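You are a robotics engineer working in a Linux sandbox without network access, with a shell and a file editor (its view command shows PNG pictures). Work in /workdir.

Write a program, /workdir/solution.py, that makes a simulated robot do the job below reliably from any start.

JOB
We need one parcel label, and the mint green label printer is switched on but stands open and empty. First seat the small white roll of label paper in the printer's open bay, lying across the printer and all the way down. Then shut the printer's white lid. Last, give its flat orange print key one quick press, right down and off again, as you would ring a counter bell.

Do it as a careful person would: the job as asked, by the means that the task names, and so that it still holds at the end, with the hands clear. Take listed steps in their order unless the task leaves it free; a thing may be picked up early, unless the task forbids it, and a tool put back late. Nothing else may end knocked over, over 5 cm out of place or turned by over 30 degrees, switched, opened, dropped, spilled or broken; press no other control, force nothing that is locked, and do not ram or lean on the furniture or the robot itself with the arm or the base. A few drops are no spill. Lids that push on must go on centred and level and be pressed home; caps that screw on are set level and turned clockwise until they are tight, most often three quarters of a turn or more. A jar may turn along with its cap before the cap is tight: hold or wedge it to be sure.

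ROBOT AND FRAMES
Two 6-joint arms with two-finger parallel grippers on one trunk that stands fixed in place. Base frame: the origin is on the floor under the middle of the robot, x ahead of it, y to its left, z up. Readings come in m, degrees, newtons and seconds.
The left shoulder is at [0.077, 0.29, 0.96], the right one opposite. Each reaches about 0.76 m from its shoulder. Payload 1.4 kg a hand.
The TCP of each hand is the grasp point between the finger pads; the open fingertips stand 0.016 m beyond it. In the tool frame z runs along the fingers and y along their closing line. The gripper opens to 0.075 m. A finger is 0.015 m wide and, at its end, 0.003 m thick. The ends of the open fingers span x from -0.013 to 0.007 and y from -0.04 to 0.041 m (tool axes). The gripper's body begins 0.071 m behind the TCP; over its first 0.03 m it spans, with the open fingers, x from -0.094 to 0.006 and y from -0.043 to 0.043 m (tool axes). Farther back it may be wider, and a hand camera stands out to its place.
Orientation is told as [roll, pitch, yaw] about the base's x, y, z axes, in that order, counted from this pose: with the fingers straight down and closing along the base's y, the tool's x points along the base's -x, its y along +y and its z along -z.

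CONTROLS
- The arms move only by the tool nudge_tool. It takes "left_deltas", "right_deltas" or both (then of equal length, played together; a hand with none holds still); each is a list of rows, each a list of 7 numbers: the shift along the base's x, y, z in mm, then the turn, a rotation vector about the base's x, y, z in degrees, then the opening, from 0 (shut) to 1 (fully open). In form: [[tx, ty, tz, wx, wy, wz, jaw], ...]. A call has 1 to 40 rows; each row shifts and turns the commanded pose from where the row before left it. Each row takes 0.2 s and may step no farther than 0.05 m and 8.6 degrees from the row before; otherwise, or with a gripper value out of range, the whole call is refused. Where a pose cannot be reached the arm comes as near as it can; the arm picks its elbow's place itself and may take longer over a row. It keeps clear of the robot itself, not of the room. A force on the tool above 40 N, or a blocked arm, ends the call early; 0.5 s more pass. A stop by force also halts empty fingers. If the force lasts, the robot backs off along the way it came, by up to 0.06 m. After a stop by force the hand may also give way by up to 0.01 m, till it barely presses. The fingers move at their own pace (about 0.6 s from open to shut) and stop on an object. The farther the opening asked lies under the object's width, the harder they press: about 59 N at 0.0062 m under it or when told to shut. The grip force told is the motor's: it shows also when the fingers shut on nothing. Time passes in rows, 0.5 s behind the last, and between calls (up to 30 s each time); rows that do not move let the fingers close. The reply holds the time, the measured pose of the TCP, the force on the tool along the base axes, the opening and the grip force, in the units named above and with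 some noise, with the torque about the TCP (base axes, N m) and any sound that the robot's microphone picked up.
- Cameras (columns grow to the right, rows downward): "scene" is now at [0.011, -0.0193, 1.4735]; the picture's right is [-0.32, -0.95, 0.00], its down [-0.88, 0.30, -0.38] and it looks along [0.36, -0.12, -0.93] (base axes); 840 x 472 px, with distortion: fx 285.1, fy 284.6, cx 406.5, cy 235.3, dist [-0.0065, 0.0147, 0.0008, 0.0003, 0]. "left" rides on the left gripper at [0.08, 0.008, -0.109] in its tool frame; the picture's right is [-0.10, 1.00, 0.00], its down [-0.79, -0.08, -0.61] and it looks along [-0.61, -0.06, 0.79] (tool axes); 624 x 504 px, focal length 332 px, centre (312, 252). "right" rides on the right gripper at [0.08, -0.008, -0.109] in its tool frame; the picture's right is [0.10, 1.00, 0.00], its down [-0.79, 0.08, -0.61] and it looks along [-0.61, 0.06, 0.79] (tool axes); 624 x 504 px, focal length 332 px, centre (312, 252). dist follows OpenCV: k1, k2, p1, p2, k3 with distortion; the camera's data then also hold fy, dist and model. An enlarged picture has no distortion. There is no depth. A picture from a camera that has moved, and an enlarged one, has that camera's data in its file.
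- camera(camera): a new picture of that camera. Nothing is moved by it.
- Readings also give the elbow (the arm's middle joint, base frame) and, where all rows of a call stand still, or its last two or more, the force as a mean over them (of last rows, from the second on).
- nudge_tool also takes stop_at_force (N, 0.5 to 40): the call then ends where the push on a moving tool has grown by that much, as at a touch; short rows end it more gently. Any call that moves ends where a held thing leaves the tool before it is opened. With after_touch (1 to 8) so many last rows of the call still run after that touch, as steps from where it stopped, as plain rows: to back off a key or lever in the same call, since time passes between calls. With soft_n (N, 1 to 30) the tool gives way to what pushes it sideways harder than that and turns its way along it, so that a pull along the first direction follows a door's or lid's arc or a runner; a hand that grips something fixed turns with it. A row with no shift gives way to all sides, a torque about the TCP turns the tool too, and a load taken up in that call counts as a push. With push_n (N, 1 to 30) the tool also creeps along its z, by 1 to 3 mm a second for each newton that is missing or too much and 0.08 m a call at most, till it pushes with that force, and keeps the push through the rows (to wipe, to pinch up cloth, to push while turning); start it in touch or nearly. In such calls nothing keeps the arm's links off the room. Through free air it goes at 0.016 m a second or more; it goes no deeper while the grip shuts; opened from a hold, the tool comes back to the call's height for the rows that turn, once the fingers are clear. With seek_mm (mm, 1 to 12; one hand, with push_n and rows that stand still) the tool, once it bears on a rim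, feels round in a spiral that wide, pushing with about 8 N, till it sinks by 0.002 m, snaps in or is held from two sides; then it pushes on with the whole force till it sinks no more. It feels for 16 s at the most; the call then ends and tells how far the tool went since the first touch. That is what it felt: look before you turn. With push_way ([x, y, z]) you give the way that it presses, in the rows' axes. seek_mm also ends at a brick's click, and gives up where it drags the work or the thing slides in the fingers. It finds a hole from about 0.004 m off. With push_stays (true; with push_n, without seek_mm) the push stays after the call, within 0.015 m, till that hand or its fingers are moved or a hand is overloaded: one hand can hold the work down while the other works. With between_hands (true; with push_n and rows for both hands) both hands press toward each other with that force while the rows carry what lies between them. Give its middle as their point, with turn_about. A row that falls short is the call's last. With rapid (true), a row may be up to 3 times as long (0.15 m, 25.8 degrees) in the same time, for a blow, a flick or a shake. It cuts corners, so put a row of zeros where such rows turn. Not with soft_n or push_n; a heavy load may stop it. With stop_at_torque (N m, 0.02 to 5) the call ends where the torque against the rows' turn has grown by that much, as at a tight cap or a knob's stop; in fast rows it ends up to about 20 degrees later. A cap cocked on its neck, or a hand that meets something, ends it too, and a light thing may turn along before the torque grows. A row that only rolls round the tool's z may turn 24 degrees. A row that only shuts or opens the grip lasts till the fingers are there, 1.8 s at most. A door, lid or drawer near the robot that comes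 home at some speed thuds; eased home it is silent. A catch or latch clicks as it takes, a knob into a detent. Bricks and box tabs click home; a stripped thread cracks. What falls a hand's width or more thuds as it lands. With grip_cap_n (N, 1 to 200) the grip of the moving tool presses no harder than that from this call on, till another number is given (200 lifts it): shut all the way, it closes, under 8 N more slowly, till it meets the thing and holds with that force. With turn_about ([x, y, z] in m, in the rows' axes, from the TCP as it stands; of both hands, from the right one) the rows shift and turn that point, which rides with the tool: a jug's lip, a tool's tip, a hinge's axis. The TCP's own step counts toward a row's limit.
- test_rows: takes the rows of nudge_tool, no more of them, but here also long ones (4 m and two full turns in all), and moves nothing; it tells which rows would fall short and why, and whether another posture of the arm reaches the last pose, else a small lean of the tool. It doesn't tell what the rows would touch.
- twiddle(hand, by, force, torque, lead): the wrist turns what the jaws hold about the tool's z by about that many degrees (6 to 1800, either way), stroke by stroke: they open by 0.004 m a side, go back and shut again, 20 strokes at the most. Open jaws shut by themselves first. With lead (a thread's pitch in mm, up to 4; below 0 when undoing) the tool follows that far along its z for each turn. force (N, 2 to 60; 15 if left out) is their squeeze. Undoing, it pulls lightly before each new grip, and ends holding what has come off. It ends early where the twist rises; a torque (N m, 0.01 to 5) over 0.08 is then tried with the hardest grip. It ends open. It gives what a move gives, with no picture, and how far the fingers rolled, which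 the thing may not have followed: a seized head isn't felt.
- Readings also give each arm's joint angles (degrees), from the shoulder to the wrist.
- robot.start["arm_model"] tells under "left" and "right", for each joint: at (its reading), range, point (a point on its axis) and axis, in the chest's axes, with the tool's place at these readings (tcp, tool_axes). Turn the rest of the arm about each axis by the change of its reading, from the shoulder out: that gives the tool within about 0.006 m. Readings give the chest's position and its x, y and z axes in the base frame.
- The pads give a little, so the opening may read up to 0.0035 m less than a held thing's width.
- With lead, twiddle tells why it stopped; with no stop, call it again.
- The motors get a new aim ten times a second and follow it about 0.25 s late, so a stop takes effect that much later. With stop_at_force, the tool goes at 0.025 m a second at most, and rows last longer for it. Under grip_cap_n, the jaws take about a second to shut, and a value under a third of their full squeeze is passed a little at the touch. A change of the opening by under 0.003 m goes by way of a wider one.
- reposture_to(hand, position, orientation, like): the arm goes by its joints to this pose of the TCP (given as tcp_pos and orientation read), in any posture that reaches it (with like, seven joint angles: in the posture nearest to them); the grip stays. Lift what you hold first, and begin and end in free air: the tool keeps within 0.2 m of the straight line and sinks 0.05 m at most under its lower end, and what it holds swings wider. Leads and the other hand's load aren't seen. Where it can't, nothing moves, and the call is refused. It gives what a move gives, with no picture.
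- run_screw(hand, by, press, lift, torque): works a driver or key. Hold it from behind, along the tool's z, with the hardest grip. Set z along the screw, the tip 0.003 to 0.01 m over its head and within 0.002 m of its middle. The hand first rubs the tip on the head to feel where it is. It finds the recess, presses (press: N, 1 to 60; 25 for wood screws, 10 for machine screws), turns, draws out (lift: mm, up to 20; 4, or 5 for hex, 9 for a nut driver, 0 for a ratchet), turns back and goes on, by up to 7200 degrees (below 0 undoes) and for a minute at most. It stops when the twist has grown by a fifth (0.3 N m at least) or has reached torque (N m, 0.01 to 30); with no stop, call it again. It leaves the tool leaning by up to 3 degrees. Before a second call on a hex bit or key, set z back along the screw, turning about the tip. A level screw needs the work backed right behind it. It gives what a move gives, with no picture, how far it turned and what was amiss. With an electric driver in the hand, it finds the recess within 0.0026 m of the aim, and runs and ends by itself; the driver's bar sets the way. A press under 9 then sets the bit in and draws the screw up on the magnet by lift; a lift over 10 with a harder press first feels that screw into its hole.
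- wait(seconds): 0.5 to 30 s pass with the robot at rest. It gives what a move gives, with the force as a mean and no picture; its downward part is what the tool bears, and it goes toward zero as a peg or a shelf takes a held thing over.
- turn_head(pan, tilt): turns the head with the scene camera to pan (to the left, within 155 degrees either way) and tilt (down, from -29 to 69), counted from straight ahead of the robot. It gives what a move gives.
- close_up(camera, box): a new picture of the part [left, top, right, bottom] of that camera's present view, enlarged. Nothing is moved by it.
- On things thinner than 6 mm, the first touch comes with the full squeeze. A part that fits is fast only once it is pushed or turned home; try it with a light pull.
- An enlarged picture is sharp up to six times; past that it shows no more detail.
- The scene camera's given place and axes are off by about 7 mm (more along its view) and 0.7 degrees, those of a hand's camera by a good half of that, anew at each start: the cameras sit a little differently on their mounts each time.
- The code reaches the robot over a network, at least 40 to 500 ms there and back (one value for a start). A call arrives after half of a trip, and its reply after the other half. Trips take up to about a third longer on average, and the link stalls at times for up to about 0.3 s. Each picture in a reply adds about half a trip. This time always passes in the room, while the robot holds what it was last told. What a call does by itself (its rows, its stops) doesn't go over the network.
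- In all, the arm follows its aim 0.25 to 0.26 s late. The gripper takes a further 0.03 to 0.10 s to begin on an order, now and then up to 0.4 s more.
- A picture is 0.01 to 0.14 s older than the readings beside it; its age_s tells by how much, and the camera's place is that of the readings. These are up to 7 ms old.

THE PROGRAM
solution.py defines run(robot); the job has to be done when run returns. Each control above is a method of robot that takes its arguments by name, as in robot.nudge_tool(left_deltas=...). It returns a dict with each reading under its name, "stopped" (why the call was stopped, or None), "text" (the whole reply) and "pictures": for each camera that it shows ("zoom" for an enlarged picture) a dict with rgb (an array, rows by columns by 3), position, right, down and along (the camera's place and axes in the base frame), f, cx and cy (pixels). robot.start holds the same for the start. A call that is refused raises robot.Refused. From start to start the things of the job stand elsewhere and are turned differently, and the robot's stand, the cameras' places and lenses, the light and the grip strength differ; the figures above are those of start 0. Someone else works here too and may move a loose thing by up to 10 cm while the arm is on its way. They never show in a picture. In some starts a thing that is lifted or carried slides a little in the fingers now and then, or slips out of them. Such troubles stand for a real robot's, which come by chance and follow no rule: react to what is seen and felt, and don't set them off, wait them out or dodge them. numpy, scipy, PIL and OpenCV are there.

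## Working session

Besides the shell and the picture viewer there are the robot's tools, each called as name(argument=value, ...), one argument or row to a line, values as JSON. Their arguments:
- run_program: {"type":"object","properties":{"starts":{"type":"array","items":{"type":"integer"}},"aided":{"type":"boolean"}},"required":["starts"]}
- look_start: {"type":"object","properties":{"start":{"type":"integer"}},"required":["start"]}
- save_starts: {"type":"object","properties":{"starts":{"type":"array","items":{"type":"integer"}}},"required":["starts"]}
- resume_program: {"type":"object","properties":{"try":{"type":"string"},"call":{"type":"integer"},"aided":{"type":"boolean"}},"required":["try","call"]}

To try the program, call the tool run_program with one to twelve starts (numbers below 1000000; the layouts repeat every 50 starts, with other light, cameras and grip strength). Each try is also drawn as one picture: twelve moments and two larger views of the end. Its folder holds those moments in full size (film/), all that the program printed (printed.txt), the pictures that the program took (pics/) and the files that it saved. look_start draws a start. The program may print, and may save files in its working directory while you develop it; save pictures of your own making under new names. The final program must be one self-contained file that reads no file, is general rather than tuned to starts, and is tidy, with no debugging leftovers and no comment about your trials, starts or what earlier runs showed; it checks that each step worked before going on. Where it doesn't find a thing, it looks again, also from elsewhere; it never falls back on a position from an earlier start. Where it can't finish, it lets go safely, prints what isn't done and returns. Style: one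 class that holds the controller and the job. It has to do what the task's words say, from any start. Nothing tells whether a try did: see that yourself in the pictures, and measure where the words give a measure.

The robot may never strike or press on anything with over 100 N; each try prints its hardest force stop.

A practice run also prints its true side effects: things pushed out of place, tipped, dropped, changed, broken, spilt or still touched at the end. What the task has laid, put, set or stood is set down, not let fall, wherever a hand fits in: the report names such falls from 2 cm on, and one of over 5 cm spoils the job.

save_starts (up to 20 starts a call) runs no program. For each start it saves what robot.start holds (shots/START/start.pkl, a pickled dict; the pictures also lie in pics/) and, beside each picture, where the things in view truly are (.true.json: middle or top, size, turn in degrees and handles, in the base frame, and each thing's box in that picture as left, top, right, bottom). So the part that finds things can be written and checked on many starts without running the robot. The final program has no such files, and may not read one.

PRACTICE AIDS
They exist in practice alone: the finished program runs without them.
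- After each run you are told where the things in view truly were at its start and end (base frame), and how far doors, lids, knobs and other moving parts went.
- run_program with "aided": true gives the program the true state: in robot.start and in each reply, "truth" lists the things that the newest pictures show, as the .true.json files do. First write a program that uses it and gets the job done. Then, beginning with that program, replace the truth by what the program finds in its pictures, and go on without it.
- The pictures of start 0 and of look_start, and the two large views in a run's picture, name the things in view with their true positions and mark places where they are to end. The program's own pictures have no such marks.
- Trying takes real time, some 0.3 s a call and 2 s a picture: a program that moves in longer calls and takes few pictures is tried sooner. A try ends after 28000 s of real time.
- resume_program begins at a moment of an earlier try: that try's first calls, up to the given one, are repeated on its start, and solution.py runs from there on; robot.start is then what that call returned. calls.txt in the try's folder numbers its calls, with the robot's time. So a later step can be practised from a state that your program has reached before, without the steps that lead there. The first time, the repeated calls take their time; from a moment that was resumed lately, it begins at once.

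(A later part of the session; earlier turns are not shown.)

```bash
cd /workdir && ls && wc -l p[1-6]_*.py && for f in p1_geo p2_shapes p3_vision p4_arm p5_plan p6_job; do diff -q $f.py bak/s9/$f.py; done
```

```text
ba.py
bak
dbg.py
desk.py
dims.py
e1.py
e10.py
e11.py
e12.py
e2.py
e3.py
e4.py
e5.py
e6.py
e7.py
e8.py
e9.py
ed.py
ex_common.py
fast.py
fing.py
fing2.py
fr.py
fr2.py
g1.py
g2.py
g3.py
g4.py
g5.py
h1.py
h10.py
h11.py
h12.py
h13.py
h2.py
h3.py
h4.py
h5.py
h6.py
h7.py
h8.pkl
h8.py
h8.txt
h9.py
i1.py
i2.py
i3.py
i4.py
j1.py
k0.py
k1.py
k2.py
k3.py
k4.py
k5.py
k6.py
k7.py
k8.py
k9.py
k9_0.txt
k9_1.txt
lib.py
lint.py
lv.py
m1.py
m2.py
m3.py
m4.py
m5.py
m6.py
m7.py
m8.py
mk.py
mkdev.sh
mont.py
p1_geo.py
p2_shapes.py
p3_vision.py
p4_arm.py
p5_plan.py
p6_job.py
p9_dev.py
pics
rep.py
rs.py
runs
shots
solution.py
start0
t1.py
t10_0.txt
t10_1.txt
t2.py
t3.py
t4.py
t5.py
t6.py
tab.py
toy.py
toy10.py
toy10_0.pkl
toy10_1.pkl
toy2.py
toy2_1.pkl
toy2_2.pkl
toy3.py
toy4.py
toy4_1.pkl
toy4_2.pkl
toy5.pkl
toy5.py
toy6.py
toy6_1.pkl
toy6_2.pkl
toy7.py
toy8.py
toy8_1.pkl
toy8_2.pkl
toy9.py
v
x1.py
x2.py
x3.py
x4.py
x5.py
x6.py
xb.py
xd.py
xg.py
xh.py
   74 p1_geo.py
  131 p2_shapes.py
  375 p3_vision.py
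  151 p4_arm.py
  247 p5_plan.py
  542 p6_job.py
 1520 total
Files p3_vision.py and bak/s9/p3_vision.py differ
Files p5_plan.py and bak/s9/p5_plan.py differ
Files p6_job.py and bak/s9/p6_job.py differ
```

```bash
cd /workdir && cat p5_plan.py
```

```text
# ---------------------------------------------------------------- grasps

# A grip is the roll's pose in the tool's frame. A plan without a hand stands for none.
Plan = namedtuple("Plan", "cost hand pose grip", defaults=(np.inf, None, None, None))
SEAT = np.array([0, 0, 0.012 + ROLL_RADIUS])
GUIDE_TOP = 0.036
ENTRY = 0.017  # how far above its seat the roll is well in between the guides
PICK_PLAY, BAY_PLAY, RELEASE_PLAY = 0.02, 0.011, 0.006  # by how much the fingers open wider than the roll
PICK_LOOKS, SEAT_LOOKS = (0.085, 0.035), (0.062, 0.029)  # how far above its goal the hand stops to look
TAP_LOOKS = (0.04, 0.012)
LIFT = 0.04  # how far the hand rises straight up from its work
PUSH_START = 0.04  # how far above the start of its sweep the hand arrives
KEY, TRAY = np.array([77, 28, 67.4]) * MM, np.array([134, 0, 5]) * MM


def resting_poses():
    """Ways in which the roll may lie in the bay: seated, beside its seat, on one guide, or askew on the rails."""
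    rows = [(0, 0, 28, yaw, 0) for yaw in (90, 84, 96)]
    rows += [(x, 0, 30, yaw, 0) for x in (-21, -13, 13, 21) for yaw in (82, 98)]
    rows += [(x, side * y, z, 90, side * tilt) for x in (-20, -10, 0, 10, 20) for side in (1, -1)
             for y, z, tilt in ((3, 39, 29), (10, 42, 36))]
    rows += [(0, y, 30.5, yaw, 0) for y in (-8, 0, 8) for yaw in (-40, -20, 0, 20, 40)]
    table = np.array(rows, float)
    return pose(table[:, :3] * MM, turn(Z, table[:, 3]) @ turn(-Y, table[:, 4]))


RESTING_POSES = resting_poses()


def is_seated(roll):
    return (np.abs(roll[:3, 3] - SEAT) < (0.007, 0.007, 0.005)).all() and abs(roll[1, 0]) > np.cos(np.radians(12))


def grips_across(slant):
    """Grips on the roll's mantle, the fingers slanted along it; above 0 the camera's side is the lower one."""
    depth = np.array([0.0105, 0.008, 0.006]) - 0.0055 * abs(np.sin(np.radians(slant)))
    along = depth * np.tan(np.radians(22 - slant))
    return pose(FINGERTIP, turn(Y, slant)) @ pose(-np.outer(along, X) - np.outer(depth, Z))


def grips_by_ends():
    return pose(FINGERTIP + 0.002 * X + np.outer((0.002, 0.005, 0.008), Z), turn(Z, 90))


# The styles of holding the roll, the handiest first, each with its grips from the deepest to the shallowest.
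GRIPS = {style: grips_by_ends() if style == "ends" else grips_across(style)
         for style in (10, 5, 15, 0, 20, "ends", 25, 30, -10, 35, 40, 45, -20)}


def by_ends(grip):
    return abs(grip[1, 0]) > 0.7


def width(grip):
    return 2 * (ROLL_HALF_LENGTH if by_ends(grip) else ROLL_RADIUS)


def leans(grip, count):
    """A spread of the angles by which the hand may lean round the roll's axis."""
    return np.linspace(-1, 1, count) * (56 if by_ends(grip) else 28)


def backed(tools, distances):
    """The tool's poses drawn back along the fingers."""
    return tools[..., None, :, :] @ pose(-np.multiply.outer(distances, Z))


def lifted(tools, heights, up=Z):
    return shifted(tools[..., None, :, :], np.multiply.outer(heights, up))


def lying(frame, up):
    """The frame with its z turned against up as far as can be, and its x levelled if it is nearly level."""
    slope = frame[:3, 0] @ up
    x = unit(frame[:3, 0] - up * slope * (abs(slope) < 0.25))
    y = unit(np.cross(x, up))
    return pose(frame[:3, 3], np.column_stack([x, y, np.cross(x, y)]))


def on_printer(roll, printer):
    x, y, _ = (inverse(printer) @ roll)[:3, 3]
    return -0.045 < x < 0.16 and abs(y) < 0.045


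def pick_opening(grip, roll, printer):
    return width(grip) + (BAY_PLAY if on_printer(roll, printer) else PICK_PLAY)


def plan_pick(hand, style, roll, printer, lid, like=None, limit=40):
    """The tool's pose for taking the roll in this style from where it lies, turned about like a given pose."""
    deepest = GRIPS[style][0]
    flip, lean, rank = combinations((0, 180), leans(deepest, 15), range(len(GRIPS[style])))
    roll, grips = lying(roll, printer[:3, 2]), GRIPS[style][rank]
    tools = roll @ pose(rotation=turn(Z, flip) @ turn(X, lean)) @ inverse(grips)
    ways = backed(tools, np.r_[0, PICK_LOOKS])
    costs = strain(hand, np.concatenate([ways, lifted(tools, [LIFT])], 1)) + 1.2 * rank
    if like is not None:
        costs += (np.linalg.norm(turn_vector(tools[:, :3, :3] @ like[:3, :3].T), axis=1) / 12) ** 2
    if costs.min() > limit:
        return Plan()
    points, boxes = hand_points(pick_opening(deepest, roll, printer)), printer_boxes(lid)
    over_desk = ROLL_RADIUS - (carry(tools, points) - roll[:3, 3]).dot(roll[:3, 2]).max(-1)
    best, cost = cheapest(costs + tightness(over_desk, -0.002, 0.0045), lambda chosen: tightness(
        clearance(ways[chosen], points, printer, boxes)[0].min(-1), 0.001, 0.02), limit)
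    return Plan() if best is None else Plan(cost, hand, tools[best], grips[best])


def plan_laying(hand, grip, spots, taker, style, printer, lid, limit=40):
    """The roll's pose on one of the spots of the desk, where the taker can grasp it in this style."""
    spot, yaw, lean = combinations(range(len(spots)), np.arange(0, 360, 20), 0.8 * leans(grip, 5))
    rolls = pose(spots[spot] + ROLL_RADIUS * Z, turn(Z, yaw) @ DOWN @ turn(X, lean))
    ways = backed(rolls @ inverse(grip), np.r_[0, PICK_LOOKS])
    flip, lean = combinations((0, 180), 0.6 * leans(GRIPS[style][0], 3))
    takes = rolls[2::5, None] @ pose(rotation=turn(Z, flip) @ turn(X, lean)) @ inverse(GRIPS[style][0])
    farther = shifted(takes, -0.02 * inward(taker, takes))
    costs = strain(hand, ways) + np.repeat(strain(taker, backed(farther, np.r_[0, PICK_LOOKS])).min(1), 5)
    points, boxes = hand_points(width(grip) + PICK_PLAY), printer_boxes(lid)

    def trouble(chosen):
        from_printer, from_desk = clearance(ways[chosen[0]], points, printer, boxes)
        taking = plan_pick(taker, style, rolls[chosen[0]], printer, lid).cost
        laying = tightness(from_printer.min(), 0.015, 0.035) + tightness(from_desk[0], -0.002, 0.0045)
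        return np.array([laying + taking / 2])

    best, cost = cheapest(costs, trouble, limit, batch=1, patience=150)
    return Plan() if best is None else Plan(cost, hand, rolls[best], grip)


def plan_seating(hand, grip, printer, limit=40):
    """Where in the printer's frame the roll is let go: on the bay's floor, or as little above it as can be."""
    flip, lean, height = combinations((90, -90), np.arange(-12, 61, 3), np.arange(0, 0.019, 0.002))
    rolls = pose(SEAT + np.outer(height, Z), turn(Y, lean) @ turn(Z, flip) @ DOWN)
    tools = printer @ rolls @ inverse(grip)
    ways = lifted(tools, np.r_[0, SEAT_LOOKS], printer[:3, 2])
    points, boxes = hand_points(width(grip) + RELEASE_PLAY), printer_boxes(LID_OPEN, backing=0.04)
    ends = points[:, 2] > 0.004
    costs = strain(hand, ways) + height / 0.005 + (height / 0.012) ** 2
    if by_ends(grip):  # the fingers do not fit in between the guides
        costs[carry(rolls @ inverse(grip), points[ends])[..., 2].min(1) < GUIDE_TOP + 0.003] = np.inf
    else:  # a roll that is let go in the air runs off the lower finger
        costs += (height * np.sin(np.radians(lean)) / 0.001) ** 2
    best, cost = cheapest(costs, lambda chosen: tightness(
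        np.minimum(*clearance(tools[chosen], points[~ends], printer, boxes)), 0, 0.006), limit)
    return Plan() if best is None else Plan(cost, hand, rolls[best], grip)


def leanings(hand, point):
    """A spread of the tool's orientations for work at this point."""
    out = point - arm_base(hand)
    pitch, sideways, roll = combinations(np.arange(0, 81, 8), (-30, -15, 0, 15, 30), np.arange(-105, 106, 15))
    return turn(Z, np.degrees(np.arctan2(out[1], out[0]))) @ turn(Y, -pitch) @ turn(X, sideways) @ turn(Z, roll) @ DOWN


def tip_at(points, rotations):
    return pose(points, rotations) @ pose(-FINGERTIP)


def lid_limit(points, margin=0.0):
    """The widest angle of the lid that these points in the printer's frame leave room for."""
    x, y, z = np.moveaxis(points - HINGE, -1, 0)
    reach, angle, limit = np.hypot(x, z), np.degrees(np.arctan2(z, x)), 180.0
    angle = np.where(angle < -90, angle + 360, angle)
    for near, far, _, half_width, _, height in np.array([box[:6] for box in LID_BOXES]) * MM:
        swept = (reach > near - margin) & (reach < far + margin) & (np.abs(y) < half_width + margin)
        lead = np.degrees(np.arcsin(np.minimum((height + margin) / (reach + 1e-9), 1)))
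        limit = np.minimum(limit, np.where(swept, angle - lead, 180).min(-1))
    return limit


def plan_push(hand, printer, lid, goal, limit=40):
    """The poses, in the printer's frame, by which the shut fingers sweep the lid from its angle down to the goal."""
    rotations = printer[:3, :3].T @ leanings(hand, carry(printer @ lid_frame(lid), 0.06 * X[None])[0])
    which, across, radius, lead = combinations(
        range(len(rotations)), (-0.04, -0.03, 0.03, 0.04), (0.06, 0.068), (14, 24, 36))
    angles = np.linspace(lid + lead, goal, 7, axis=1)
    tips = carry(lid_frame(angles), (np.outer(radius, X) + np.outer(across, Y))[:, None, None])[:, :, 0]
    ways = tip_at(tips, rotations[which, None])
    ways = np.concatenate([shifted(ways[:, :1], PUSH_START * Z), ways], 1)
    costs = strain(hand, printer @ ways) + (radius - 0.06) / 0.008 + (np.abs(across) - 0.03) / 0.01 + lead / 40
    points, body = hand_points(0), printer_boxes(None)
    fingers = points[:, 2] > -0.05

    def trouble(index):
        local = carry(ways[index], points)
        pushed = lid_limit(local[1:, fingers]).clip(0, lid)
        jerky = np.diff(pushed) < 2.2 * np.diff(angles[index])
        if jerky.any() or (lid_limit(local[1:, ~fingers], 0.01) < pushed).any():
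            return np.inf
        return tightness(np.min(clearance(ways[index, -3:], points[points[:, 2] < 0.01], pose(), body)), 0.003, 0.012)

    def troubles(chosen):
        free = lid_limit(carry(ways[chosen, :2], points[fingers]), 0.006).min(1) > lid
        return np.array([trouble(index) if behind else np.inf for index, behind in zip(chosen, free)])

    best, cost = cheapest(costs, troubles, limit)
    return Plan() if best is None else Plan(cost, hand, ways[best])


def plan_tap(hand, printer, limit=40):
    """The tool's pose, in the printer's frame, with the ends of the shut fingers on the print key.

    The fingers lean, so that the wrist gives way and cushions the key's stop.
    """
    rotations = printer[:3, :3].T @ leanings(hand, carry(printer, KEY[None])[0])
    points = hand_points(0)
    ends = carry(pose(rotation=rotations), points[points[:, 2] > 0.012])
    weights = np.exp((ends[..., 2:].min(1, keepdims=True) - ends[..., 2:]) / 0.001)
    tools = pose(KEY - (weights * ends).sum(1) / weights.sum(1), rotations)
    cushion = np.linalg.norm(levers(hand, printer @ tools)[:, 3:], axis=1)
    costs = strain(hand, printer @ lifted(tools, np.r_[-0.01, TAP_LOOKS])) + tightness(cushion, 0.07, 0.14)
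    best, cost = cheapest(costs, lambda chosen: tightness(np.minimum(
        *clearance(tools[chosen], points[points[:, 2] < 0], pose(), printer_boxes(0))), 0.004, 0.014), limit)
    return Plan() if best is None else Plan(cost, hand, tools[best])


def plan_look(hand, point, printer, lid, limit=40):
    """The tool's pose from which its camera looks steeply down on the point."""
    rotations = leanings(hand, point)
    which, distance = combinations(range(len(rotations)), (0.11, 0.14, 0.17))
    tools = pose(point, rotations[which]) @ pose(-np.outer(distance, Z))
    sight = unit(point - carry(tools, HAND_CAMERA[None])[:, 0])
    costs = strain(hand, tools[:, None]) + (np.degrees(np.arccos(-sight[:, 2])) / 10) ** 2 + distance / 0.05
    points, boxes = hand_points(FULL_OPENING), printer_boxes(lid)
    best, cost = cheapest(costs, lambda chosen: tightness(
        np.minimum(*clearance(tools[chosen], points, printer, boxes)), 0.028, 0.04), limit)
    return Plan() if best is None else Plan(cost, hand, tools[best])


def standoff(hand, tool, points, printer, lid):
    """A pose near this one from which the hand can look at the printer without coming close to it."""
    back, up, nearer = combinations(np.arange(0, 0.19, 0.03), np.arange(0, 0.13, 0.03), np.arange(0, 0.1, 0.03))
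    wished = shifted(backed(tool, back), np.outer(up, Z) + np.outer(nearer, inward(hand, tool)))
    joints = np.clip(joints_for(hand, wished), JOINT_LOW + 3, JOINT_HIGH - 3)
    tools, boxes = tool_at(hand, joints), printer_boxes(lid)
    costs = np.linalg.norm(tools[:, :3, 3] - tool[:3, 3], axis=1) + nearer / 2 + 0.02 * stretch(joints)
    return tools[cheapest(costs, lambda chosen: 6 * np.maximum(
        0.038 - np.minimum(*clearance(tools[chosen], points, printer, boxes)), 0))[0]]


def best_plan(planner, handicaps, *arguments, limit=40):
    """The cheapest of the plans that the planner makes for the hands. handicaps: what each hand costs on top."""
    best = Plan()
    for hand, handicap in handicaps.items():
        plan = planner(hand, *arguments, limit=min(best.cost - handicap, limit))
        best = min(best, plan._replace(cost=plan.cost + handicap), key=lambda plan: plan.cost)
    return best
```

```bash
cd /workdir && cat p6_job.py
```

```text
# ---------------------------------------------------------------- the job

PARKED = {hand: pose((0.25, 0.44 * side, 1.0), DOWN) for hand, side in SIDES.items()}
HEAD_SLACK = (0.02, 0.02, 0.012, 0.7, 0.7, 5)  # how far a thing may be from where a camera expects it
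HAND_SLACK = (0.015, 0.015, 0.012, 4, 4, 5)
STEP_SLACK = (0.003, 0.003, 0.003, 0.4, 0.4, 0.6)  # after a small move of the same hand
LOWEST_SIGHT = 0.075  # a camera below this sees only the printer's side, so the last few centimetres go by the readings
HEAD_TURNS = ((0, 55), (25, 62), (-25, 62))
ROUNDS = 20
GRIP_FORCE = 40
LONGEST_SLIDE = 0.009  # a roll that has slid farther toward the fingertips is grasped anew
RELAY_COST, HALF_SWEEP_COST = 3, 7  # what it costs to lay the roll down on its way, or to shut the lid in two sweeps
JOINT_LAG = np.array([0.23, 0.7, 0.37, 0.28, 0.34, 0.28])  # how far friction keeps each joint behind its aim
# The rows of the tap, as the aim's height over the key and the newtons by which the soft joints lead beyond it.
TAP_STROKE = [(-0.0005, 0), (-0.002, 1), (-0.0025, 3), (-0.0025, 5.5), (0.008, -3), (0.025, -1)]
TAP_START = 0.0065  # how far over the key it begins


class Setback(Exception):
    """A step has not gone as planned; it may be tried again."""


def shows_roll(fit):
    return fit.match > 0.7 and fit.count > 45


def required(plan, complaint):
    if not plan.hand:
        raise Setback(complaint)
    return plan


class LabelJob:
    def __init__(self, robot):
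        self.robot, self.reading = robot, robot.start
        self.aim = {hand: self.tool(hand) for hand in SIDES}
        self.opening = {hand: FULL_OPENING for hand in SIDES}
        self.mount, self.mount_match = {}, {hand: 0.0 for hand in SIDES}  # each hand's camera in the tool's frame
        self.holder, self.grip = None, None  # the hand that holds the roll, and the roll's pose in its frame
        self.printer, self.lid = None, LID_OPEN  # as last seen, by whichever camera
        self.overview, self.last_look = None, pose()  # the head's picture, and the tool's pose at the last look
        self.tries, self.relays = Counter(), 0  # how often each hand has gone at each work, and the roll was laid down
        self.clicks = 0  # how many clicks have been heard
        self.in_sight = self.seated = self.latched = self.tapped = False

    def handicaps(self, work, hands=SIDES):
        """A hand costs the more, the more often it has tried this work."""
        return {hand: self.tries[hand, work] ** 2 / 2 for hand in hands}

    # ------------------------------------------------------------ moving

    def tool(self, hand):
        angles = Rotation.from_euler("xyz", self.reading[f"{hand}_orientation"], degrees=True)
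        return pose(self.reading[f"{hand}_tcp_pos"], angles.as_matrix() @ DOWN)

    def rows(self, hand, poses):
        rows = []
        for corner in poses:
            for target in between(self.aim[hand], corner, 0.049, 8.4):
                shift = target[:3, 3] - self.aim[hand][:3, 3]
                spin = turn_vector(target[:3, :3] @ self.aim[hand][:3, :3].T)
                rows.append([*(shift / MM).tolist(), *spin.tolist(), float(self.opening[hand] / FULL_OPENING)])
                self.aim[hand] = target
        return rows

    def follow(self, hand, poses, **options):
        """Aim the tool at these poses in turn."""
        rows = self.rows(hand, poses)
        for first in range(0, len(rows), 40):
            self.reading = self.robot.nudge_tool(**{f"{hand}_deltas": rows[first:first + 40]}, **options)
            self.clicks += self.reading["text"].count("click")
            if self.reading["stopped"] or "out of reach" in self.reading["text"]:
                self.aim[hand] = self.tool(hand)
                raise Setback("the arm was stopped on its way")

    def come_to_rest(self, hand):
        for _ in range(4):
            before, self.reading = self.tool(hand), self.robot.wait(seconds=0.5)
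            if gap(before, self.tool(hand))[0] < 0.0005:
                break

    def steer(self, hand, poses, free=True):
        """Lead the tool through the poses, each joint aimed ahead by its lag; tells by how much the last is missed.

        In free air the miss shows how the arm sags, which later moves then allow for.
        """
        way = joints_for(hand, np.concatenate([[self.tool(hand)], poses]))
        way[1:] += JOINT_LAG * np.clip(np.diff(way, axis=0) / 0.15, -1, 1)
        way = np.clip(eased(way), JOINT_LOW + 0.5, JOINT_HIGH - 0.5)
        self.follow(hand, tool_at(hand, way))
        if way[-12:, 2].min() < EASY_ELBOW:
            self.come_to_rest(hand)
        here, aim = self.tool(hand), self.aim[hand]
        miss, twist = here[:3, 3] - poses[-1][:3, 3], turn_vector(here[:3, :3] @ poses[-1][:3, :3].T)
        if free:
            self.aim[hand] = pose(aim[:3, 3] + 0.5 * np.clip(miss, -0.008, 0.008), turn(twist, 0.5) @ aim[:3, :3])
        return miss

    def move(self, hand, target):
        """Move straight to the target through free air."""
        return self.steer(hand, between(self.tool(hand), target, 0.012))

    def ease(self, hand, target):
        """Move slowly to a target at which the hand may meet something."""
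        return self.steer(hand, between(self.tool(hand), target, 0.005), free=False)

    def settle(self, hand, target, tolerance):
        """Move straight to the target, and correct until the readings are within the tolerance of it."""
        for _ in range(4):
            if np.linalg.norm(self.move(hand, target) * (1, 1, 0.6)) < tolerance:
                break

    def set_opening(self, hand, opening, **options):
        self.opening[hand] = opening
        self.follow(hand, [self.aim[hand]], **options)

    def outline(self, hand):
        points = hand_points(max(self.opening[hand], self.reading[f"{hand}_opening"]))
        return np.vstack([points, carry(self.grip, ROLL_POINTS)]) if hand == self.holder else points

    def travel(self, hand, goal):
        """Go round the printer to the goal, once the other hand is out of the way."""
        self.withdraw(other for other in SIDES if other != hand and gap(goal, PARKED[hand])[0] > 0.03)
        corners = route(hand, self.tool(hand), goal, self.outline(hand), self.printer, printer_boxes(self.lid))
        self.steer(hand, joint_way(hand, corners))

    def lift(self, hand, distance=LIFT):
        """Raise the hand as straight up as it can go without a finger brushing what lies between the two."""
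        tool = self.tool(hand)
        self.move(hand, shifted(tool, distance * unit(Z - tool[2, 1] * tool[:3, 1])))

    def park_both(self):
        ways = {hand: joint_way(hand, joints_for(hand, np.array([self.aim[hand], PARKED[hand]]))) for hand in SIDES}
        count = max(map(len, ways.values()))
        rows = {hand: self.rows(hand, [*way, *[way[-1]] * (count - len(way))]) for hand, way in ways.items()}
        self.reading = self.robot.nudge_tool(left_deltas=rows["left"], right_deltas=rows["right"])

    def withdraw(self, hands=SIDES):
        """Take the hands out of the work and out of the head's view."""
        self.has_roll()
        for hand in hands:
            if gap(self.tool(hand), PARKED[hand])[0] > 0.03:
                height = self.tool(hand)[2, 3] - DESK_HEIGHT
                if height < 0.075:
                    self.lift(hand, min(0.08 - height, LIFT))
                self.travel(hand, PARKED[hand])
            if hand != self.holder and self.opening[hand] != FULL_OPENING:
                self.set_opening(hand, FULL_OPENING)

    # ------------------------------------------------------------ looking with the head

    def head_views(self, turns=HEAD_TURNS):
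        """Pictures of the desk, from one direction of the head after another."""
        for pan, tilt in turns:
            self.reading = self.robot.turn_head(pan=pan, tilt=tilt)
            yield make_view(self.robot.camera(camera="scene")["pictures"]["scene"])

    def zoom(self, view, point, half_height):
        pixel = project(view, point)[0]
        half = half_height * view.focal / np.linalg.norm(point - view.camera[:3, 3]) * np.array([1.6, 1])
        size = np.array(view.clear.shape[::-1])
        box = np.r_[np.clip(pixel - half, 0, size - 20), np.clip(pixel + half, 20, size)]
        return make_view(self.robot.close_up(camera="scene", box=box.round().astype(int).tolist())["pictures"]["zoom"])

    def survey(self):
        """Find the printer, and how far its lid is open."""
        for view in self.head_views():
            known = [] if self.printer is None else [carry(self.printer, np.array([[0.03, 0, 0.04]]))[0]]
            for place in known + pale_patches(view, DESK_HEIGHT + 0.04, 0.004, 0.08)[:4]:
                close, shape = self.zoom(view, place, 0.15), printer_shape(self.lid)
                guesses = search(close, shape, pose((*place[:2], DESK_HEIGHT)), 0.2, 0.085, np.arange(0, 360, 6))
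                fit = best_fit(close, shape, guesses, HEAD_SLACK)
                if fit.match > 0.45:
                    lid = lid_angle(close, fit.pose)
                    fit = refine(close, printer_shape(lid), fit.pose, HEAD_SLACK)
                    if fit.match > 0.65:
                        self.printer, self.lid = pose(fit.pose[:3, 3], turn(Z, heading(fit.pose))), lid
                        self.overview, self.last_look = view, pose()
                        return
        raise Setback("the printer is not to be seen")

    def spot_roll(self, view, enlarge):
        """The roll's pose if it lies on the desk in this picture, or else None."""
        printer = solids(printer_boxes(self.lid), self.printer)
        for place in pale_patches(masked(view, printer, 2), self.printer[2, 3] + ROLL_RADIUS, 0.0004, 0.004)[:5]:
            close = masked(self.zoom(view, place, 0.1) if enlarge else view, printer, 3)
            fit = fit_roll(close, pose(place), 0.025, np.arange(0, 180, 8), (0.02, 0.02, 0.003, 0.01, 1, 8))
            if shows_roll(fit):
                return fit.pose
        return None

    # ------------------------------------------------------------ looking with a hand

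    def hand_view(self, hand):
        """A picture with the gripper masked. Wide open fingers in it show how the camera sits on its mount."""
        view = make_view(self.robot.camera(camera=hand)["pictures"][hand])
        opening, tool = self.reading[f"{hand}_opening"], self.tool(hand)
        mount = self.mount.setdefault(hand, inverse(tool) @ view.camera)
        if opening > 0.07:
            fit = refine(view._replace(camera=mount), finger_shape(opening), pose(), (0.003,) * 3 + (0.25,) * 3,
                         mount[:3, 3], (24, 16, 8, 4, 3))
            if fit.match > max(self.mount_match[hand], 0.6):
                self.mount[hand], self.mount_match[hand] = inverse(fit.pose) @ mount, fit.match
        return masked(view._replace(camera=tool @ self.mount[hand]), [carry(tool, s) for s in hand_solids(opening)], 3)

    def see_printer(self, hand, view):
        shape, tool, pivot = printer_shape(self.lid), self.tool(hand), self.tool(hand)[:3, 3]
        roll = tool @ self.grip if hand == self.holder else self.printer @ RESTING_POSES[0]
        view = masked(view, [carry(roll, ROLL_POINTS)], 6)
        slack = STEP_SLACK if gap(tool, self.last_look)[0] < 0.04 else HAND_SLACK
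        fit = refine(view, shape, self.printer, slack, pivot)
        for rise in (0, 0.018, -0.018):
            if fit.match < 0.68:
                guesses = search(view, shape, shifted(self.printer, rise * Z), 0.15, 0.04, np.arange(-8, 9, 4))
                fit = best_fit(view, shape, [fit.pose] + guesses, HAND_SLACK, pivot)
        self.in_sight = fit.match > 0.55 and fit.count > 80
        if not self.in_sight:
            raise Setback("the printer is not where it was")
        self.printer, self.last_look = fit.pose, tool

    def look(self, hand):
        """Measure where the printer is, and the roll if the hand holds it."""
        view = self.hand_view(hand)
        if (inverse(self.printer) @ view.camera)[2, 3] > LOWEST_SIGHT or gap(self.tool(hand), self.last_look)[0] > 0.08:
            self.see_printer(hand, view)
        if hand == self.holder:
            self.see_grip(hand, view)
        return view

    def sight_printer(self, hand, tool):
        """Look at the printer from a safe distance, with the hand held about as at this pose."""
        self.travel(hand, standoff(hand, tool, self.outline(hand), self.printer, self.lid))
        self.look(hand)

    def peer_at(self, point):
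        """A hand's picture from above of a point in the printer's frame, or None if that is out of reach."""
        work = tuple(point)
        plan = best_plan(plan_look, self.handicaps(work), carry(self.printer, point[None])[0], self.printer, self.lid)
        if not plan.hand:
            return None
        self.tries[plan.hand, work] += 1
        self.travel(plan.hand, plan.pose)
        return self.look(plan.hand)

    def see_roll(self, view, guess):
        """The pose of the roll that lies on the desk near the guess."""
        guess = pose(guess[:3, 3], turn(Z, heading(guess)))
        fit = fit_roll(view, guess, 0.04, np.arange(-12, 13, 6), (0.02, 0.02, 0.01, 0.01, 4, 8))
        if fit.match < 0.65 or fit.count < 50:
            raise Setback("the roll is not where it was")
        return fit.pose

    def see_roll_on_printer(self, view, guesses=RESTING_POSES):
        """The roll's pose if it rests in or on the printer in any way, or else None; notes whether it is seated."""
        slack = (0.004, 0.004, 0.002, 0.01, 5, 6)
        roll = fit_roll_on_printer(view, self.printer, self.lid, self.printer @ guesses, slack)
        roll = find_fallen_roll(view, self.printer, self.lid) if roll is None else roll
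        self.seated = roll is not None and is_seated(inverse(self.printer) @ roll)
        return roll

    def has_roll(self):
        """Whether the fingers still span the roll; what they hold in any other way they let go of."""
        if self.holder and not -0.008 < self.reading[f"{self.holder}_opening"] - width(self.grip) < 0.003:
            hand, self.holder = self.holder, None
            self.set_opening(hand, min(self.reading[f"{hand}_opening"] + 0.008, FULL_OPENING))
        return self.holder is not None

    def see_grip(self, hand, view):
        """Measure how the roll sits in the fingers, where it may have slid; tells whether it showed."""
        if not self.has_roll():
            raise Setback("the roll is not between the fingers")
        tool, view = self.tool(hand), view._replace(clear=np.ones_like(view.clear))
        shape = roll_by_printer(self.printer, self.lid)
        sideways, tilting = (Y, 0 * Y) if by_ends(self.grip) else (X, Y)  # the ways in which the fingers let it slide
        slack = np.r_[0.003 * (sideways + Z), 4 * tilting]
        least = (0.0007, 0.0007, 0.0007, 0.01, 1.5, 1.5)
        fit = refine(view, shape, tool @ self.grip, np.maximum(slack, least))
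        for shifts, tilts in (((-0.007, 0, 0.007), (-20, 0, 20)), ((-0.02, -0.01, 0, 0.01, 0.02), (-40, -15, 15, 40))):
            if fit.match < 0.8:
                shift, down, tilt = combinations(shifts, (-0.005, 0, 0.006, 0.012), tilts if tilting.any() else [0])
                slid = pose(np.outer(shift, sideways) + np.outer(down, Z), turn(tilting, tilt))
                other = best_fit(view, shape, [fit.pose, *(tool @ self.grip @ slid)], np.maximum(2.6 * slack, least))
                fit = other if other.count > 1.15 * fit.count and other.match > fit.match else fit
        if shows_roll(fit):
            self.grip = inverse(tool) @ fit.pose
        return shows_roll(fit)

    # ------------------------------------------------------------ the roll

    def find_roll(self):
        """Look for the roll on the desk, on the printer, behind it and off to the sides."""
        roll = self.spot_roll(self.overview, enlarge=True)
        if roll is None:
            roll = self.see_roll_on_printer(self.zoom(self.overview, carry(self.printer, SEAT[None])[0], 0.15))
        behind = turn(Z, (0, 60, -60)) @ (self.printer[:3, :3].T @ unit(self.printer[:3, 3] * (1, 1, 0)))
        for point in (SEAT, *(0.03 * X + 0.11 * behind), TRAY):
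            view = self.peer_at(point) if roll is None else None
            if view is not None:
                roll = self.see_roll_on_printer(view) if point is SEAT or point is TRAY else None
                roll = self.spot_roll(view, enlarge=False) if roll is None else roll
        if roll is None:
            self.withdraw()
            rolls = (self.spot_roll(view, enlarge=True) for view in self.head_views(HEAD_TURNS[::-1]))
            roll = next((roll for roll in rolls if roll is not None), None)
        if roll is None:
            raise Setback("the roll is not to be seen")
        return roll

    def cost_of_pick(self, hand, style, roll):
        """What a pick costs if things prove a little farther off than they seem."""
        farther = -0.012 * inward(hand, roll)
        plan = plan_pick(hand, style, shifted(roll, farther), shifted(self.printer, farther), self.lid)
        return plan.cost + self.handicaps(style)[hand]

    def load_roll(self):
        """Bring the roll into the bay, or else nearer to it if no hand can both take it and seat it."""
        seatings = {(hand, style): plan_seating(hand, GRIPS[style][0], self.printer).cost
                    for hand in SIDES for style in GRIPS}
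        takers = sorted((way for way in seatings if seatings[way] < np.inf), key=seatings.get)
        if not takers:
            raise Setback("the bay is out of reach")
        bearable = seatings[takers[0]] + RELAY_COST * (1 + self.relays) ** 2
        if not self.holder:
            roll = self.find_roll()
            if self.seated:
                return
            picks = {way: self.cost_of_pick(*way, roll) for way in seatings}
            way = min(seatings, key=lambda way: picks[way] + seatings[way])
            if seatings[way] > bearable or picks[way] > min(picks.values()) + RELAY_COST * (2 + self.relays):
                way = min(picks, key=lambda way: picks[way] + list(GRIPS).index(way[1]) / 8)
            self.tries[way] += 1
            self.pick(*way, roll)
        if plan_seating(self.holder, self.grip, self.printer).cost < bearable + 2:
            self.seat(self.holder)
        else:
            self.relays += 1
            self.lay_down(*takers[(self.relays - 1) % len(takers)])

    def pick(self, hand, style, roll):
        def planned(like=None):
            return required(plan_pick(hand, style, roll, self.printer, self.lid, like),
                            "the roll cannot be grasped where it lies")

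        from_printer = on_printer(roll, self.printer)
        self.travel(hand, backed(planned().pose, PICK_LOOKS)[0])
        for distance in (PICK_LOOKS[1], 0):
            if from_printer:
                guess = inverse(self.printer) @ roll
                roll = self.see_roll_on_printer(self.look(hand), guess[None])
                if roll is None or self.seated:
                    raise Setback("the roll does not lie as it seemed to")
            else:
                before, roll = roll, self.see_roll(self.hand_view(hand), roll)
                if gap(before, roll)[0] < 0.025:  # no more than the cameras differ by, so it holds for the printer too
                    self.printer = shifted(self.printer, roll[:3, 3] - before[:3, 3])
            plan = planned(like=self.tool(hand))
            self.opening[hand] = pick_opening(plan.grip, roll, self.printer)
            self.settle(hand, backed(plan.pose, [distance])[0], 0.0025)
        self.set_opening(hand, 0, grip_cap_n=GRIP_FORCE)
        self.holder, self.grip = hand, plan.grip
        if not self.has_roll():
            raise Setback("the fingers have missed the roll")
        self.lift(hand)
        seen = self.see_grip(hand, self.hand_view(hand))
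        slide = (self.grip - plan.grip)[2, 3]
        if not seen or slide > LONGEST_SLIDE:
            self.ease(hand, backed(plan.pose, [slide])[0])
            self.let_go(hand)
            raise Setback("the roll sits badly in the fingers")

    def let_go(self, hand):
        self.holder = None
        self.set_opening(hand, width(self.grip) + RELEASE_PLAY)
        self.lift(hand)

    def lay_down(self, taker, style):
        """Set the roll on the desk, where the taker can grasp it in this style."""
        hand, spots = self.holder, free_spots(self.overview, self.printer[2, 3])
        plan = required(plan_laying(hand, self.grip, spots, taker, style, self.printer, self.lid),
                        "there is no place to lay the roll")
        self.travel(hand, shifted(plan.pose, 0.03 * Z) @ inverse(self.grip))
        self.see_grip(hand, self.hand_view(hand))
        for height in np.arange(0.008, -0.035, -0.007):
            if self.ease(hand, shifted(plan.pose, height * Z) @ inverse(self.grip))[2] > 0.006:
                break
        self.let_go(hand)

    def put_aside(self):
        if self.has_roll():
            self.lay_down(self.holder, 10)

    def seat(self, hand):
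        def above(height):
            return self.printer @ shifted(plan.pose, height * Z + aside * Y) @ inverse(self.grip)

        def offset():
            self.look(hand)
            return (inverse(self.printer) @ self.tool(hand) @ self.grip - plan.pose)[:3, 3]

        plan, aside = required(plan_seating(hand, self.grip, self.printer), "the bay is out of reach"), 0.0
        self.sight_printer(hand, above(SEAT_LOOKS[0]))
        plan = required(plan_seating(hand, self.grip, self.printer), "the bay is out of reach")
        hover, entry = np.maximum(np.array([SEAT_LOOKS[1], ENTRY]) - (plan.pose[2, 3] - SEAT[2]), 0)
        self.travel(hand, above(hover + 0.02))
        for _ in range(4):
            if (np.abs(offset() - hover * Z) < (0.003, 0.0015, 0.004)).all():
                break
            self.move(hand, above(hover))
        for deeper in np.arange(6) * 0.001:  # a roll that rests on a guide slides off it toward the middle
            self.ease(hand, above(entry - deeper))
            off = offset()
            if off[2] < entry + 0.004 and abs(off[1]) < (0.0045 if entry else 0.002):
                break
            aside -= np.clip(0.5 * off[1], -0.002, 0.002)
        else:
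            self.move(hand, above(hover + 0.02))
            raise Setback("the roll does not go in between its guides")
        aside = 0.0
        if entry:
            self.ease(hand, above(-0.001))
        self.let_go(hand)
        self.see_roll_on_printer(self.look(hand))

    # ------------------------------------------------------------ the lid and the key

    def plan_sweep(self, hands):
        """A sweep that shuts the lid, or one that brings it half way where the whole is much harder."""
        hands = self.handicaps("lid", hands)
        whole = best_plan(plan_push, hands, self.printer, self.lid, 0)
        if self.lid > 70 and whole.cost > HALF_SWEEP_COST:
            half = best_plan(plan_push, hands, self.printer, self.lid, 50, limit=min(whole.cost - HALF_SWEEP_COST, 40))
            whole = half if half.hand else whole
        return required(whole, "the lid is out of reach")

    def shut_lid(self):
        plan = self.plan_sweep(SIDES)
        hand = plan.hand
        self.tries[hand, "lid"] += 1
        self.sight_printer(hand, self.printer @ tip_at((0.02, 0, 0.1), plan.pose[0, :3, :3]))
        plan = self.plan_sweep([hand])
        way = self.printer @ np.concatenate([plan.pose, [shifted(plan.pose[-1], -0.004 * Z)]])
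        self.set_opening(hand, 0)
        self.travel(hand, way[0])
        self.move(hand, way[1])
        self.lid = lid_limit(carry(plan.pose[-1], hand_points(0))).clip(0, self.lid)
        steps, clicks = [0.01] * (len(way) - 4) + [0.005] * 2, self.clicks
        self.steer(hand, np.concatenate([between(*leg) for leg in zip(way[1:], way[2:], steps)]), free=False)
        self.latched = self.latched or self.clicks > clicks
        self.lift(hand)

    def tap_key(self):
        def above(height):
            return self.printer @ shifted(plan.pose, height * Z)

        plan = required(best_plan(plan_tap, self.handicaps("key"), self.printer), "the print key is out of reach")
        hand = plan.hand
        self.tries[hand, "key"] += 1
        self.sight_printer(hand, above(TAP_LOOKS[0]))
        plan = required(plan_tap(hand, self.printer), "the print key is out of reach")
        self.set_opening(hand, 0)
        self.travel(hand, above(TAP_LOOKS[0]))
        self.look(hand)
        for _ in range(4):
            self.move(hand, above(2 * TAP_LOOKS[1]))
            self.move(hand, above(TAP_LOOKS[1]))
            self.look(hand)
            if np.linalg.norm((inverse(self.printer) @ self.tool(hand) - plan.pose)[:2, 3]) < 0.004:
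                break
        else:
            raise Setback("the fingers do not come to rest over the print key")
        self.tapped, clicks = True, self.clicks  # the key is not pressed again, unless it is sure to have been missed
        self.attempt(lambda: self.strike_key(hand))
        self.move(hand, above(TAP_LOOKS[0]))
        label = self.see_label(hand)
        if label is False and self.clicks == clicks:
            self.tapped = False
            raise Setback("the print key has not gone down")
        if not label:
            print("The print key was pressed, but no label is to be seen on the tray.")
        if self.clicks > clicks + 1:
            print("The print key clicked more than once: it may have bounced.")

    def strike_key(self, hand):
        """Creep up to the key, then press it down and come off it again in one call."""
        def height():
            return max(carry(inverse(self.printer) @ self.tool(hand), hand_points(0))[:, 2].min() - KEY[2], 0)

        def play(stroke, drop=0.0):
            heights, forces = np.transpose(stroke)
            leads = np.outer(forces, np.degrees(levers(hand, self.tool(hand)) / JOINT_STIFFNESS))
            self.follow(hand, tool_at(hand, joints_for(hand, lifted(self.aim[hand], heights - drop)) + leads))

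        for _ in range(4):
            if height() > TAP_START + 0.002:
                play([(max(TAP_START - height(), -0.004), 0)])
        play([(height() / 2, 0)] + TAP_STROKE, height())

    def see_label(self, hand):
        """Whether a label has come out on the tray, or None if that cannot be seen."""
        self.reading = self.robot.wait(seconds=3)
        label = shows_label(self.look(hand), self.printer)
        view = self.peer_at(TRAY) if label is None else None
        return label if view is None else shows_label(view, self.printer)

    # ------------------------------------------------------------ the whole

    def left_to_do(self):
        steps = ((self.seated, "seat the roll", self.load_roll),
                 (self.lid < (4 if self.latched else 1.5), "shut the lid", self.shut_lid),
                 (self.tapped, "press the print key", self.tap_key))
        return [(name, step) for done, name, step in steps if not done]

    def attempt(self, step):
        try:
            step()
        except (Setback, self.robot.Refused) as setback:
            print(f"Setback: {setback}.")

    def next_step(self):
        if not self.in_sight:
            self.attempt(self.put_aside)
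        if not (self.has_roll() and self.in_sight):
            self.withdraw()
            self.survey()
        for _, step in self.left_to_do()[:1]:
            step()

    def run(self):
        self.park_both()
        for _ in range(ROUNDS):
            if not self.tapped:
                self.attempt(self.next_step)
        self.attempt(self.put_aside)
        self.attempt(self.withdraw)
        if not self.tapped:
            self.attempt(self.survey)
        for name, _ in self.left_to_do():
            print(f"Not done: {name}.")


def run(robot):
    LabelJob(robot).run()
```

```bash
cd /workdir && cat dbg.py && diff bak/s9/p5_plan.py p5_plan.py; cat xd.py; ls runs | tail -14; cat runs/060*29*/printed.txt | cut -c1-300 | tail -40
```

```text
import pickle,json,time,sys,glob
exec(''.join(open(f).read() for f in sorted(glob.glob('/workdir/p[1-5]_*.py'))))
np.set_printoptions(precision=4,suppress=True,linewidth=170)
from mk import mont
from lib import truth,from_rpy
def overlay(rgb,view,shape,frame,k=2,crop=True,im=None):
    if im is None: im=cv2.resize(rgb[:,:,::-1],None,fx=k,fy=k,interpolation=cv2.INTER_CUBIC)
    e,px,n=shown(view,shape,frame);off,st,cl=find_steps(view,px,n,e.contrast,3)
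    for p,o,s,c in zip(px,off,st,cl):
        col=(255,0,0) if not c else (0,160,0) if (s>0.04 and abs(o)<1.5) else (0,0,255)
        cv2.circle(im,tuple(np.clip((p+0.5)*k*16-8,-1e6,1e6).astype(int)),16,col,-1,cv2.LINE_AA,4)
    if crop:
        lo=np.maximum(px.min(0)*k-20,0).astype(int);hi=(px.max(0)*k+20).astype(int);im=im[lo[1]:hi[1],lo[0]:hi[0]]
    return im

def roll_anywhere(frame, eye):
    edges = roll_edges(eye, frame[2, :3])
    return edges._replace(contrast=0 * edges.contrast)
73,75c73,77
<     """The frame turned as little as needed for its x to lie square to up, with its z against up."""
<     x = unit(frame[:3, 0] - up * (frame[:3, 0] @ up))
<     return pose(frame[:3, 3], np.column_stack([x, np.cross(x, up), -up]))
---
>     """The frame with its z turned against up as far as can be, and its x levelled if it is nearly level."""
>     slope = frame[:3, 0] @ up
>     x = unit(frame[:3, 0] - up * slope * (abs(slope) < 0.25))
>     y = unit(np.cross(x, up))
>     return pose(frame[:3, 3], np.column_stack([x, y, np.cross(x, y)]))
78,79c80,82
< def in_bay(roll, printer):
<     return np.linalg.norm((inverse(printer) @ roll)[:2, 3]) < 0.045
---
> def on_printer(roll, printer):
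>     x, y, _ = (inverse(printer) @ roll)[:3, 3]
>     return -0.045 < x < 0.16 and abs(y) < 0.045
83c86
<     return width(grip) + (BAY_PLAY if in_bay(roll, printer) else PICK_PLAY)
---
>     return width(grip) + (BAY_PLAY if on_printer(roll, printer) else PICK_PLAY)
import os as _os
_rows0 = LabelJob.rows
_rng = np.random.default_rng(int.from_bytes(_os.urandom(4), 'little'))
_D = [_rng.uniform(0.005, 0.06)]; ROUNDS = 9
def _rows(self, hand, poses):
    out = []
    for p in poses:
        if _D and hand == self.holder and any(l.startswith('== seat') for l in _lines):
            at = (inverse(self.printer) @ p @ self.grip)[:3, 3]
            if np.linalg.norm(at[:2]) < _D[0] or (_D[0] > 0.04 and 0 < at[0] < 0.15 and abs(at[1]) < 0.035):
                _D.clear(); self.opening[hand] = width(self.grip) + 0.012; _say('!! DROP', (at * 1e3).round())
        out += _rows0(self, hand, [p])
    return out
LabelJob.rows = _rows
059_start6
059_start7
059_start8
059_start9
060_start10
060_start16
060_start21
060_start29
060_start3
060_start36
060_start39
060_start5
060_start7
060_start9
```

```bash
cd /workdir && ls runs/060_start29; cut -c1-260 runs/060_start29/printed.txt | tail -60; cat lib.py | head -60
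```

```text
calls.txt
dev.txt
film
film.png
log.pkl
pics
printed.txt
solution.py
import numpy as np, cv2, pickle, json
from scipy.spatial.transform import Rotation as Ro
np.set_printoptions(precision=4,suppress=True,linewidth=150)
DOWN=np.diag([-1.,1,-1])
def rot(v): return Ro.from_rotvec(v).as_matrix()
def rz(d): return rot([0,0,np.radians(d)])
def ry(d): return rot([0,np.radians(d),0])
def rx(d): return rot([np.radians(d),0,0])
def from_rpy(o): return Ro.from_euler('xyz',o,degrees=True).as_matrix()@DOWN
def to_rpy(R): return Ro.from_matrix(R@DOWN).as_euler('xyz',degrees=True)
def proj(p,X):
    d=np.array(X)-p['position']
    return np.stack([p['cx']+p['f']*(d@p['right'])/(d@p['along']),p['cy']+p['f']*(d@p['down'])/(d@p['along'])],-1)
LO=np.array([-148,-88,2,-88,2,-118.]);HI=np.array([173,118,175,88,178,118.])
def ik(hand,p,R):
    side=1 if hand=='left' else -1
    x,z=R[...,0],R[...,2]
    W=p-0.1663*z-0.044*x-np.array([0.06,0.3*side,0.96])
    az=np.arctan2(W[...,1],W[...,0]);c,s=np.cos(az),np.sin(az)
    zr,zt=z[...,0]*c+z[...,1]*s,-z[...,0]*s+z[...,1]*c
    pitch=np.arctan2(zr,-z[...,2])
    u=np.hypot(W[...,0],W[...,1])-0.02-0.074*np.sin(pitch);w=W[...,2]+0.074*np.cos(pitch)
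    a,b=0.264,np.hypot(0.245,0.06);d=np.hypot(u,w)
    bend=np.arccos(np.clip((d*d-a*a-b*b)/(2*a*b),-1,1))
    q2=np.arctan2(u,w)-np.arctan2(b*np.sin(bend),a+b*np.cos(bend))
    q4=bend+np.arctan2(0.06,0.245)
    q5=np.pi-pitch-q2-q4
    q6=np.arcsin(zt)
    back=-np.stack([np.cos(pitch)*c,np.cos(pitch)*s,np.sin(pitch)],-1)
    q7=np.arctan2(np.sum(np.cross(back,x)*z,-1),np.sum(back*x,-1))
    return np.degrees(np.stack([-side*az,q2,q4,q5,np.pi/2+side*q6,-side*q7],-1)),a+b-d
def truth(s):
    T={}
    for c in ['left','right','scene']:
        for t in json.load(open(f'/workdir/shots/{s}/pics/000_{c}.true.json'))['things']: T[t['name']]=t
    l=T['printer roll lid'];pc=np.array(T['label printer']['centre']);u=pc-l['pivot'];u[2]=0
    a=np.degrees(np.arctan2(u[1],u[0]));y=T['label printer']['yaw']-90;a=y+180*round((a-y)/180)
    O=(np.array(l['pivot'])+rz(a)@[0.044,0,0]+pc-rz(a)@[0.0583,0,0]+T['print key']['centre']-rz(a)@[0.077,0.028,0])/3;O[2]=0.75
    r=T['thermal label roll']
    return O,a,np.array(r['centre']),r['yaw']
```

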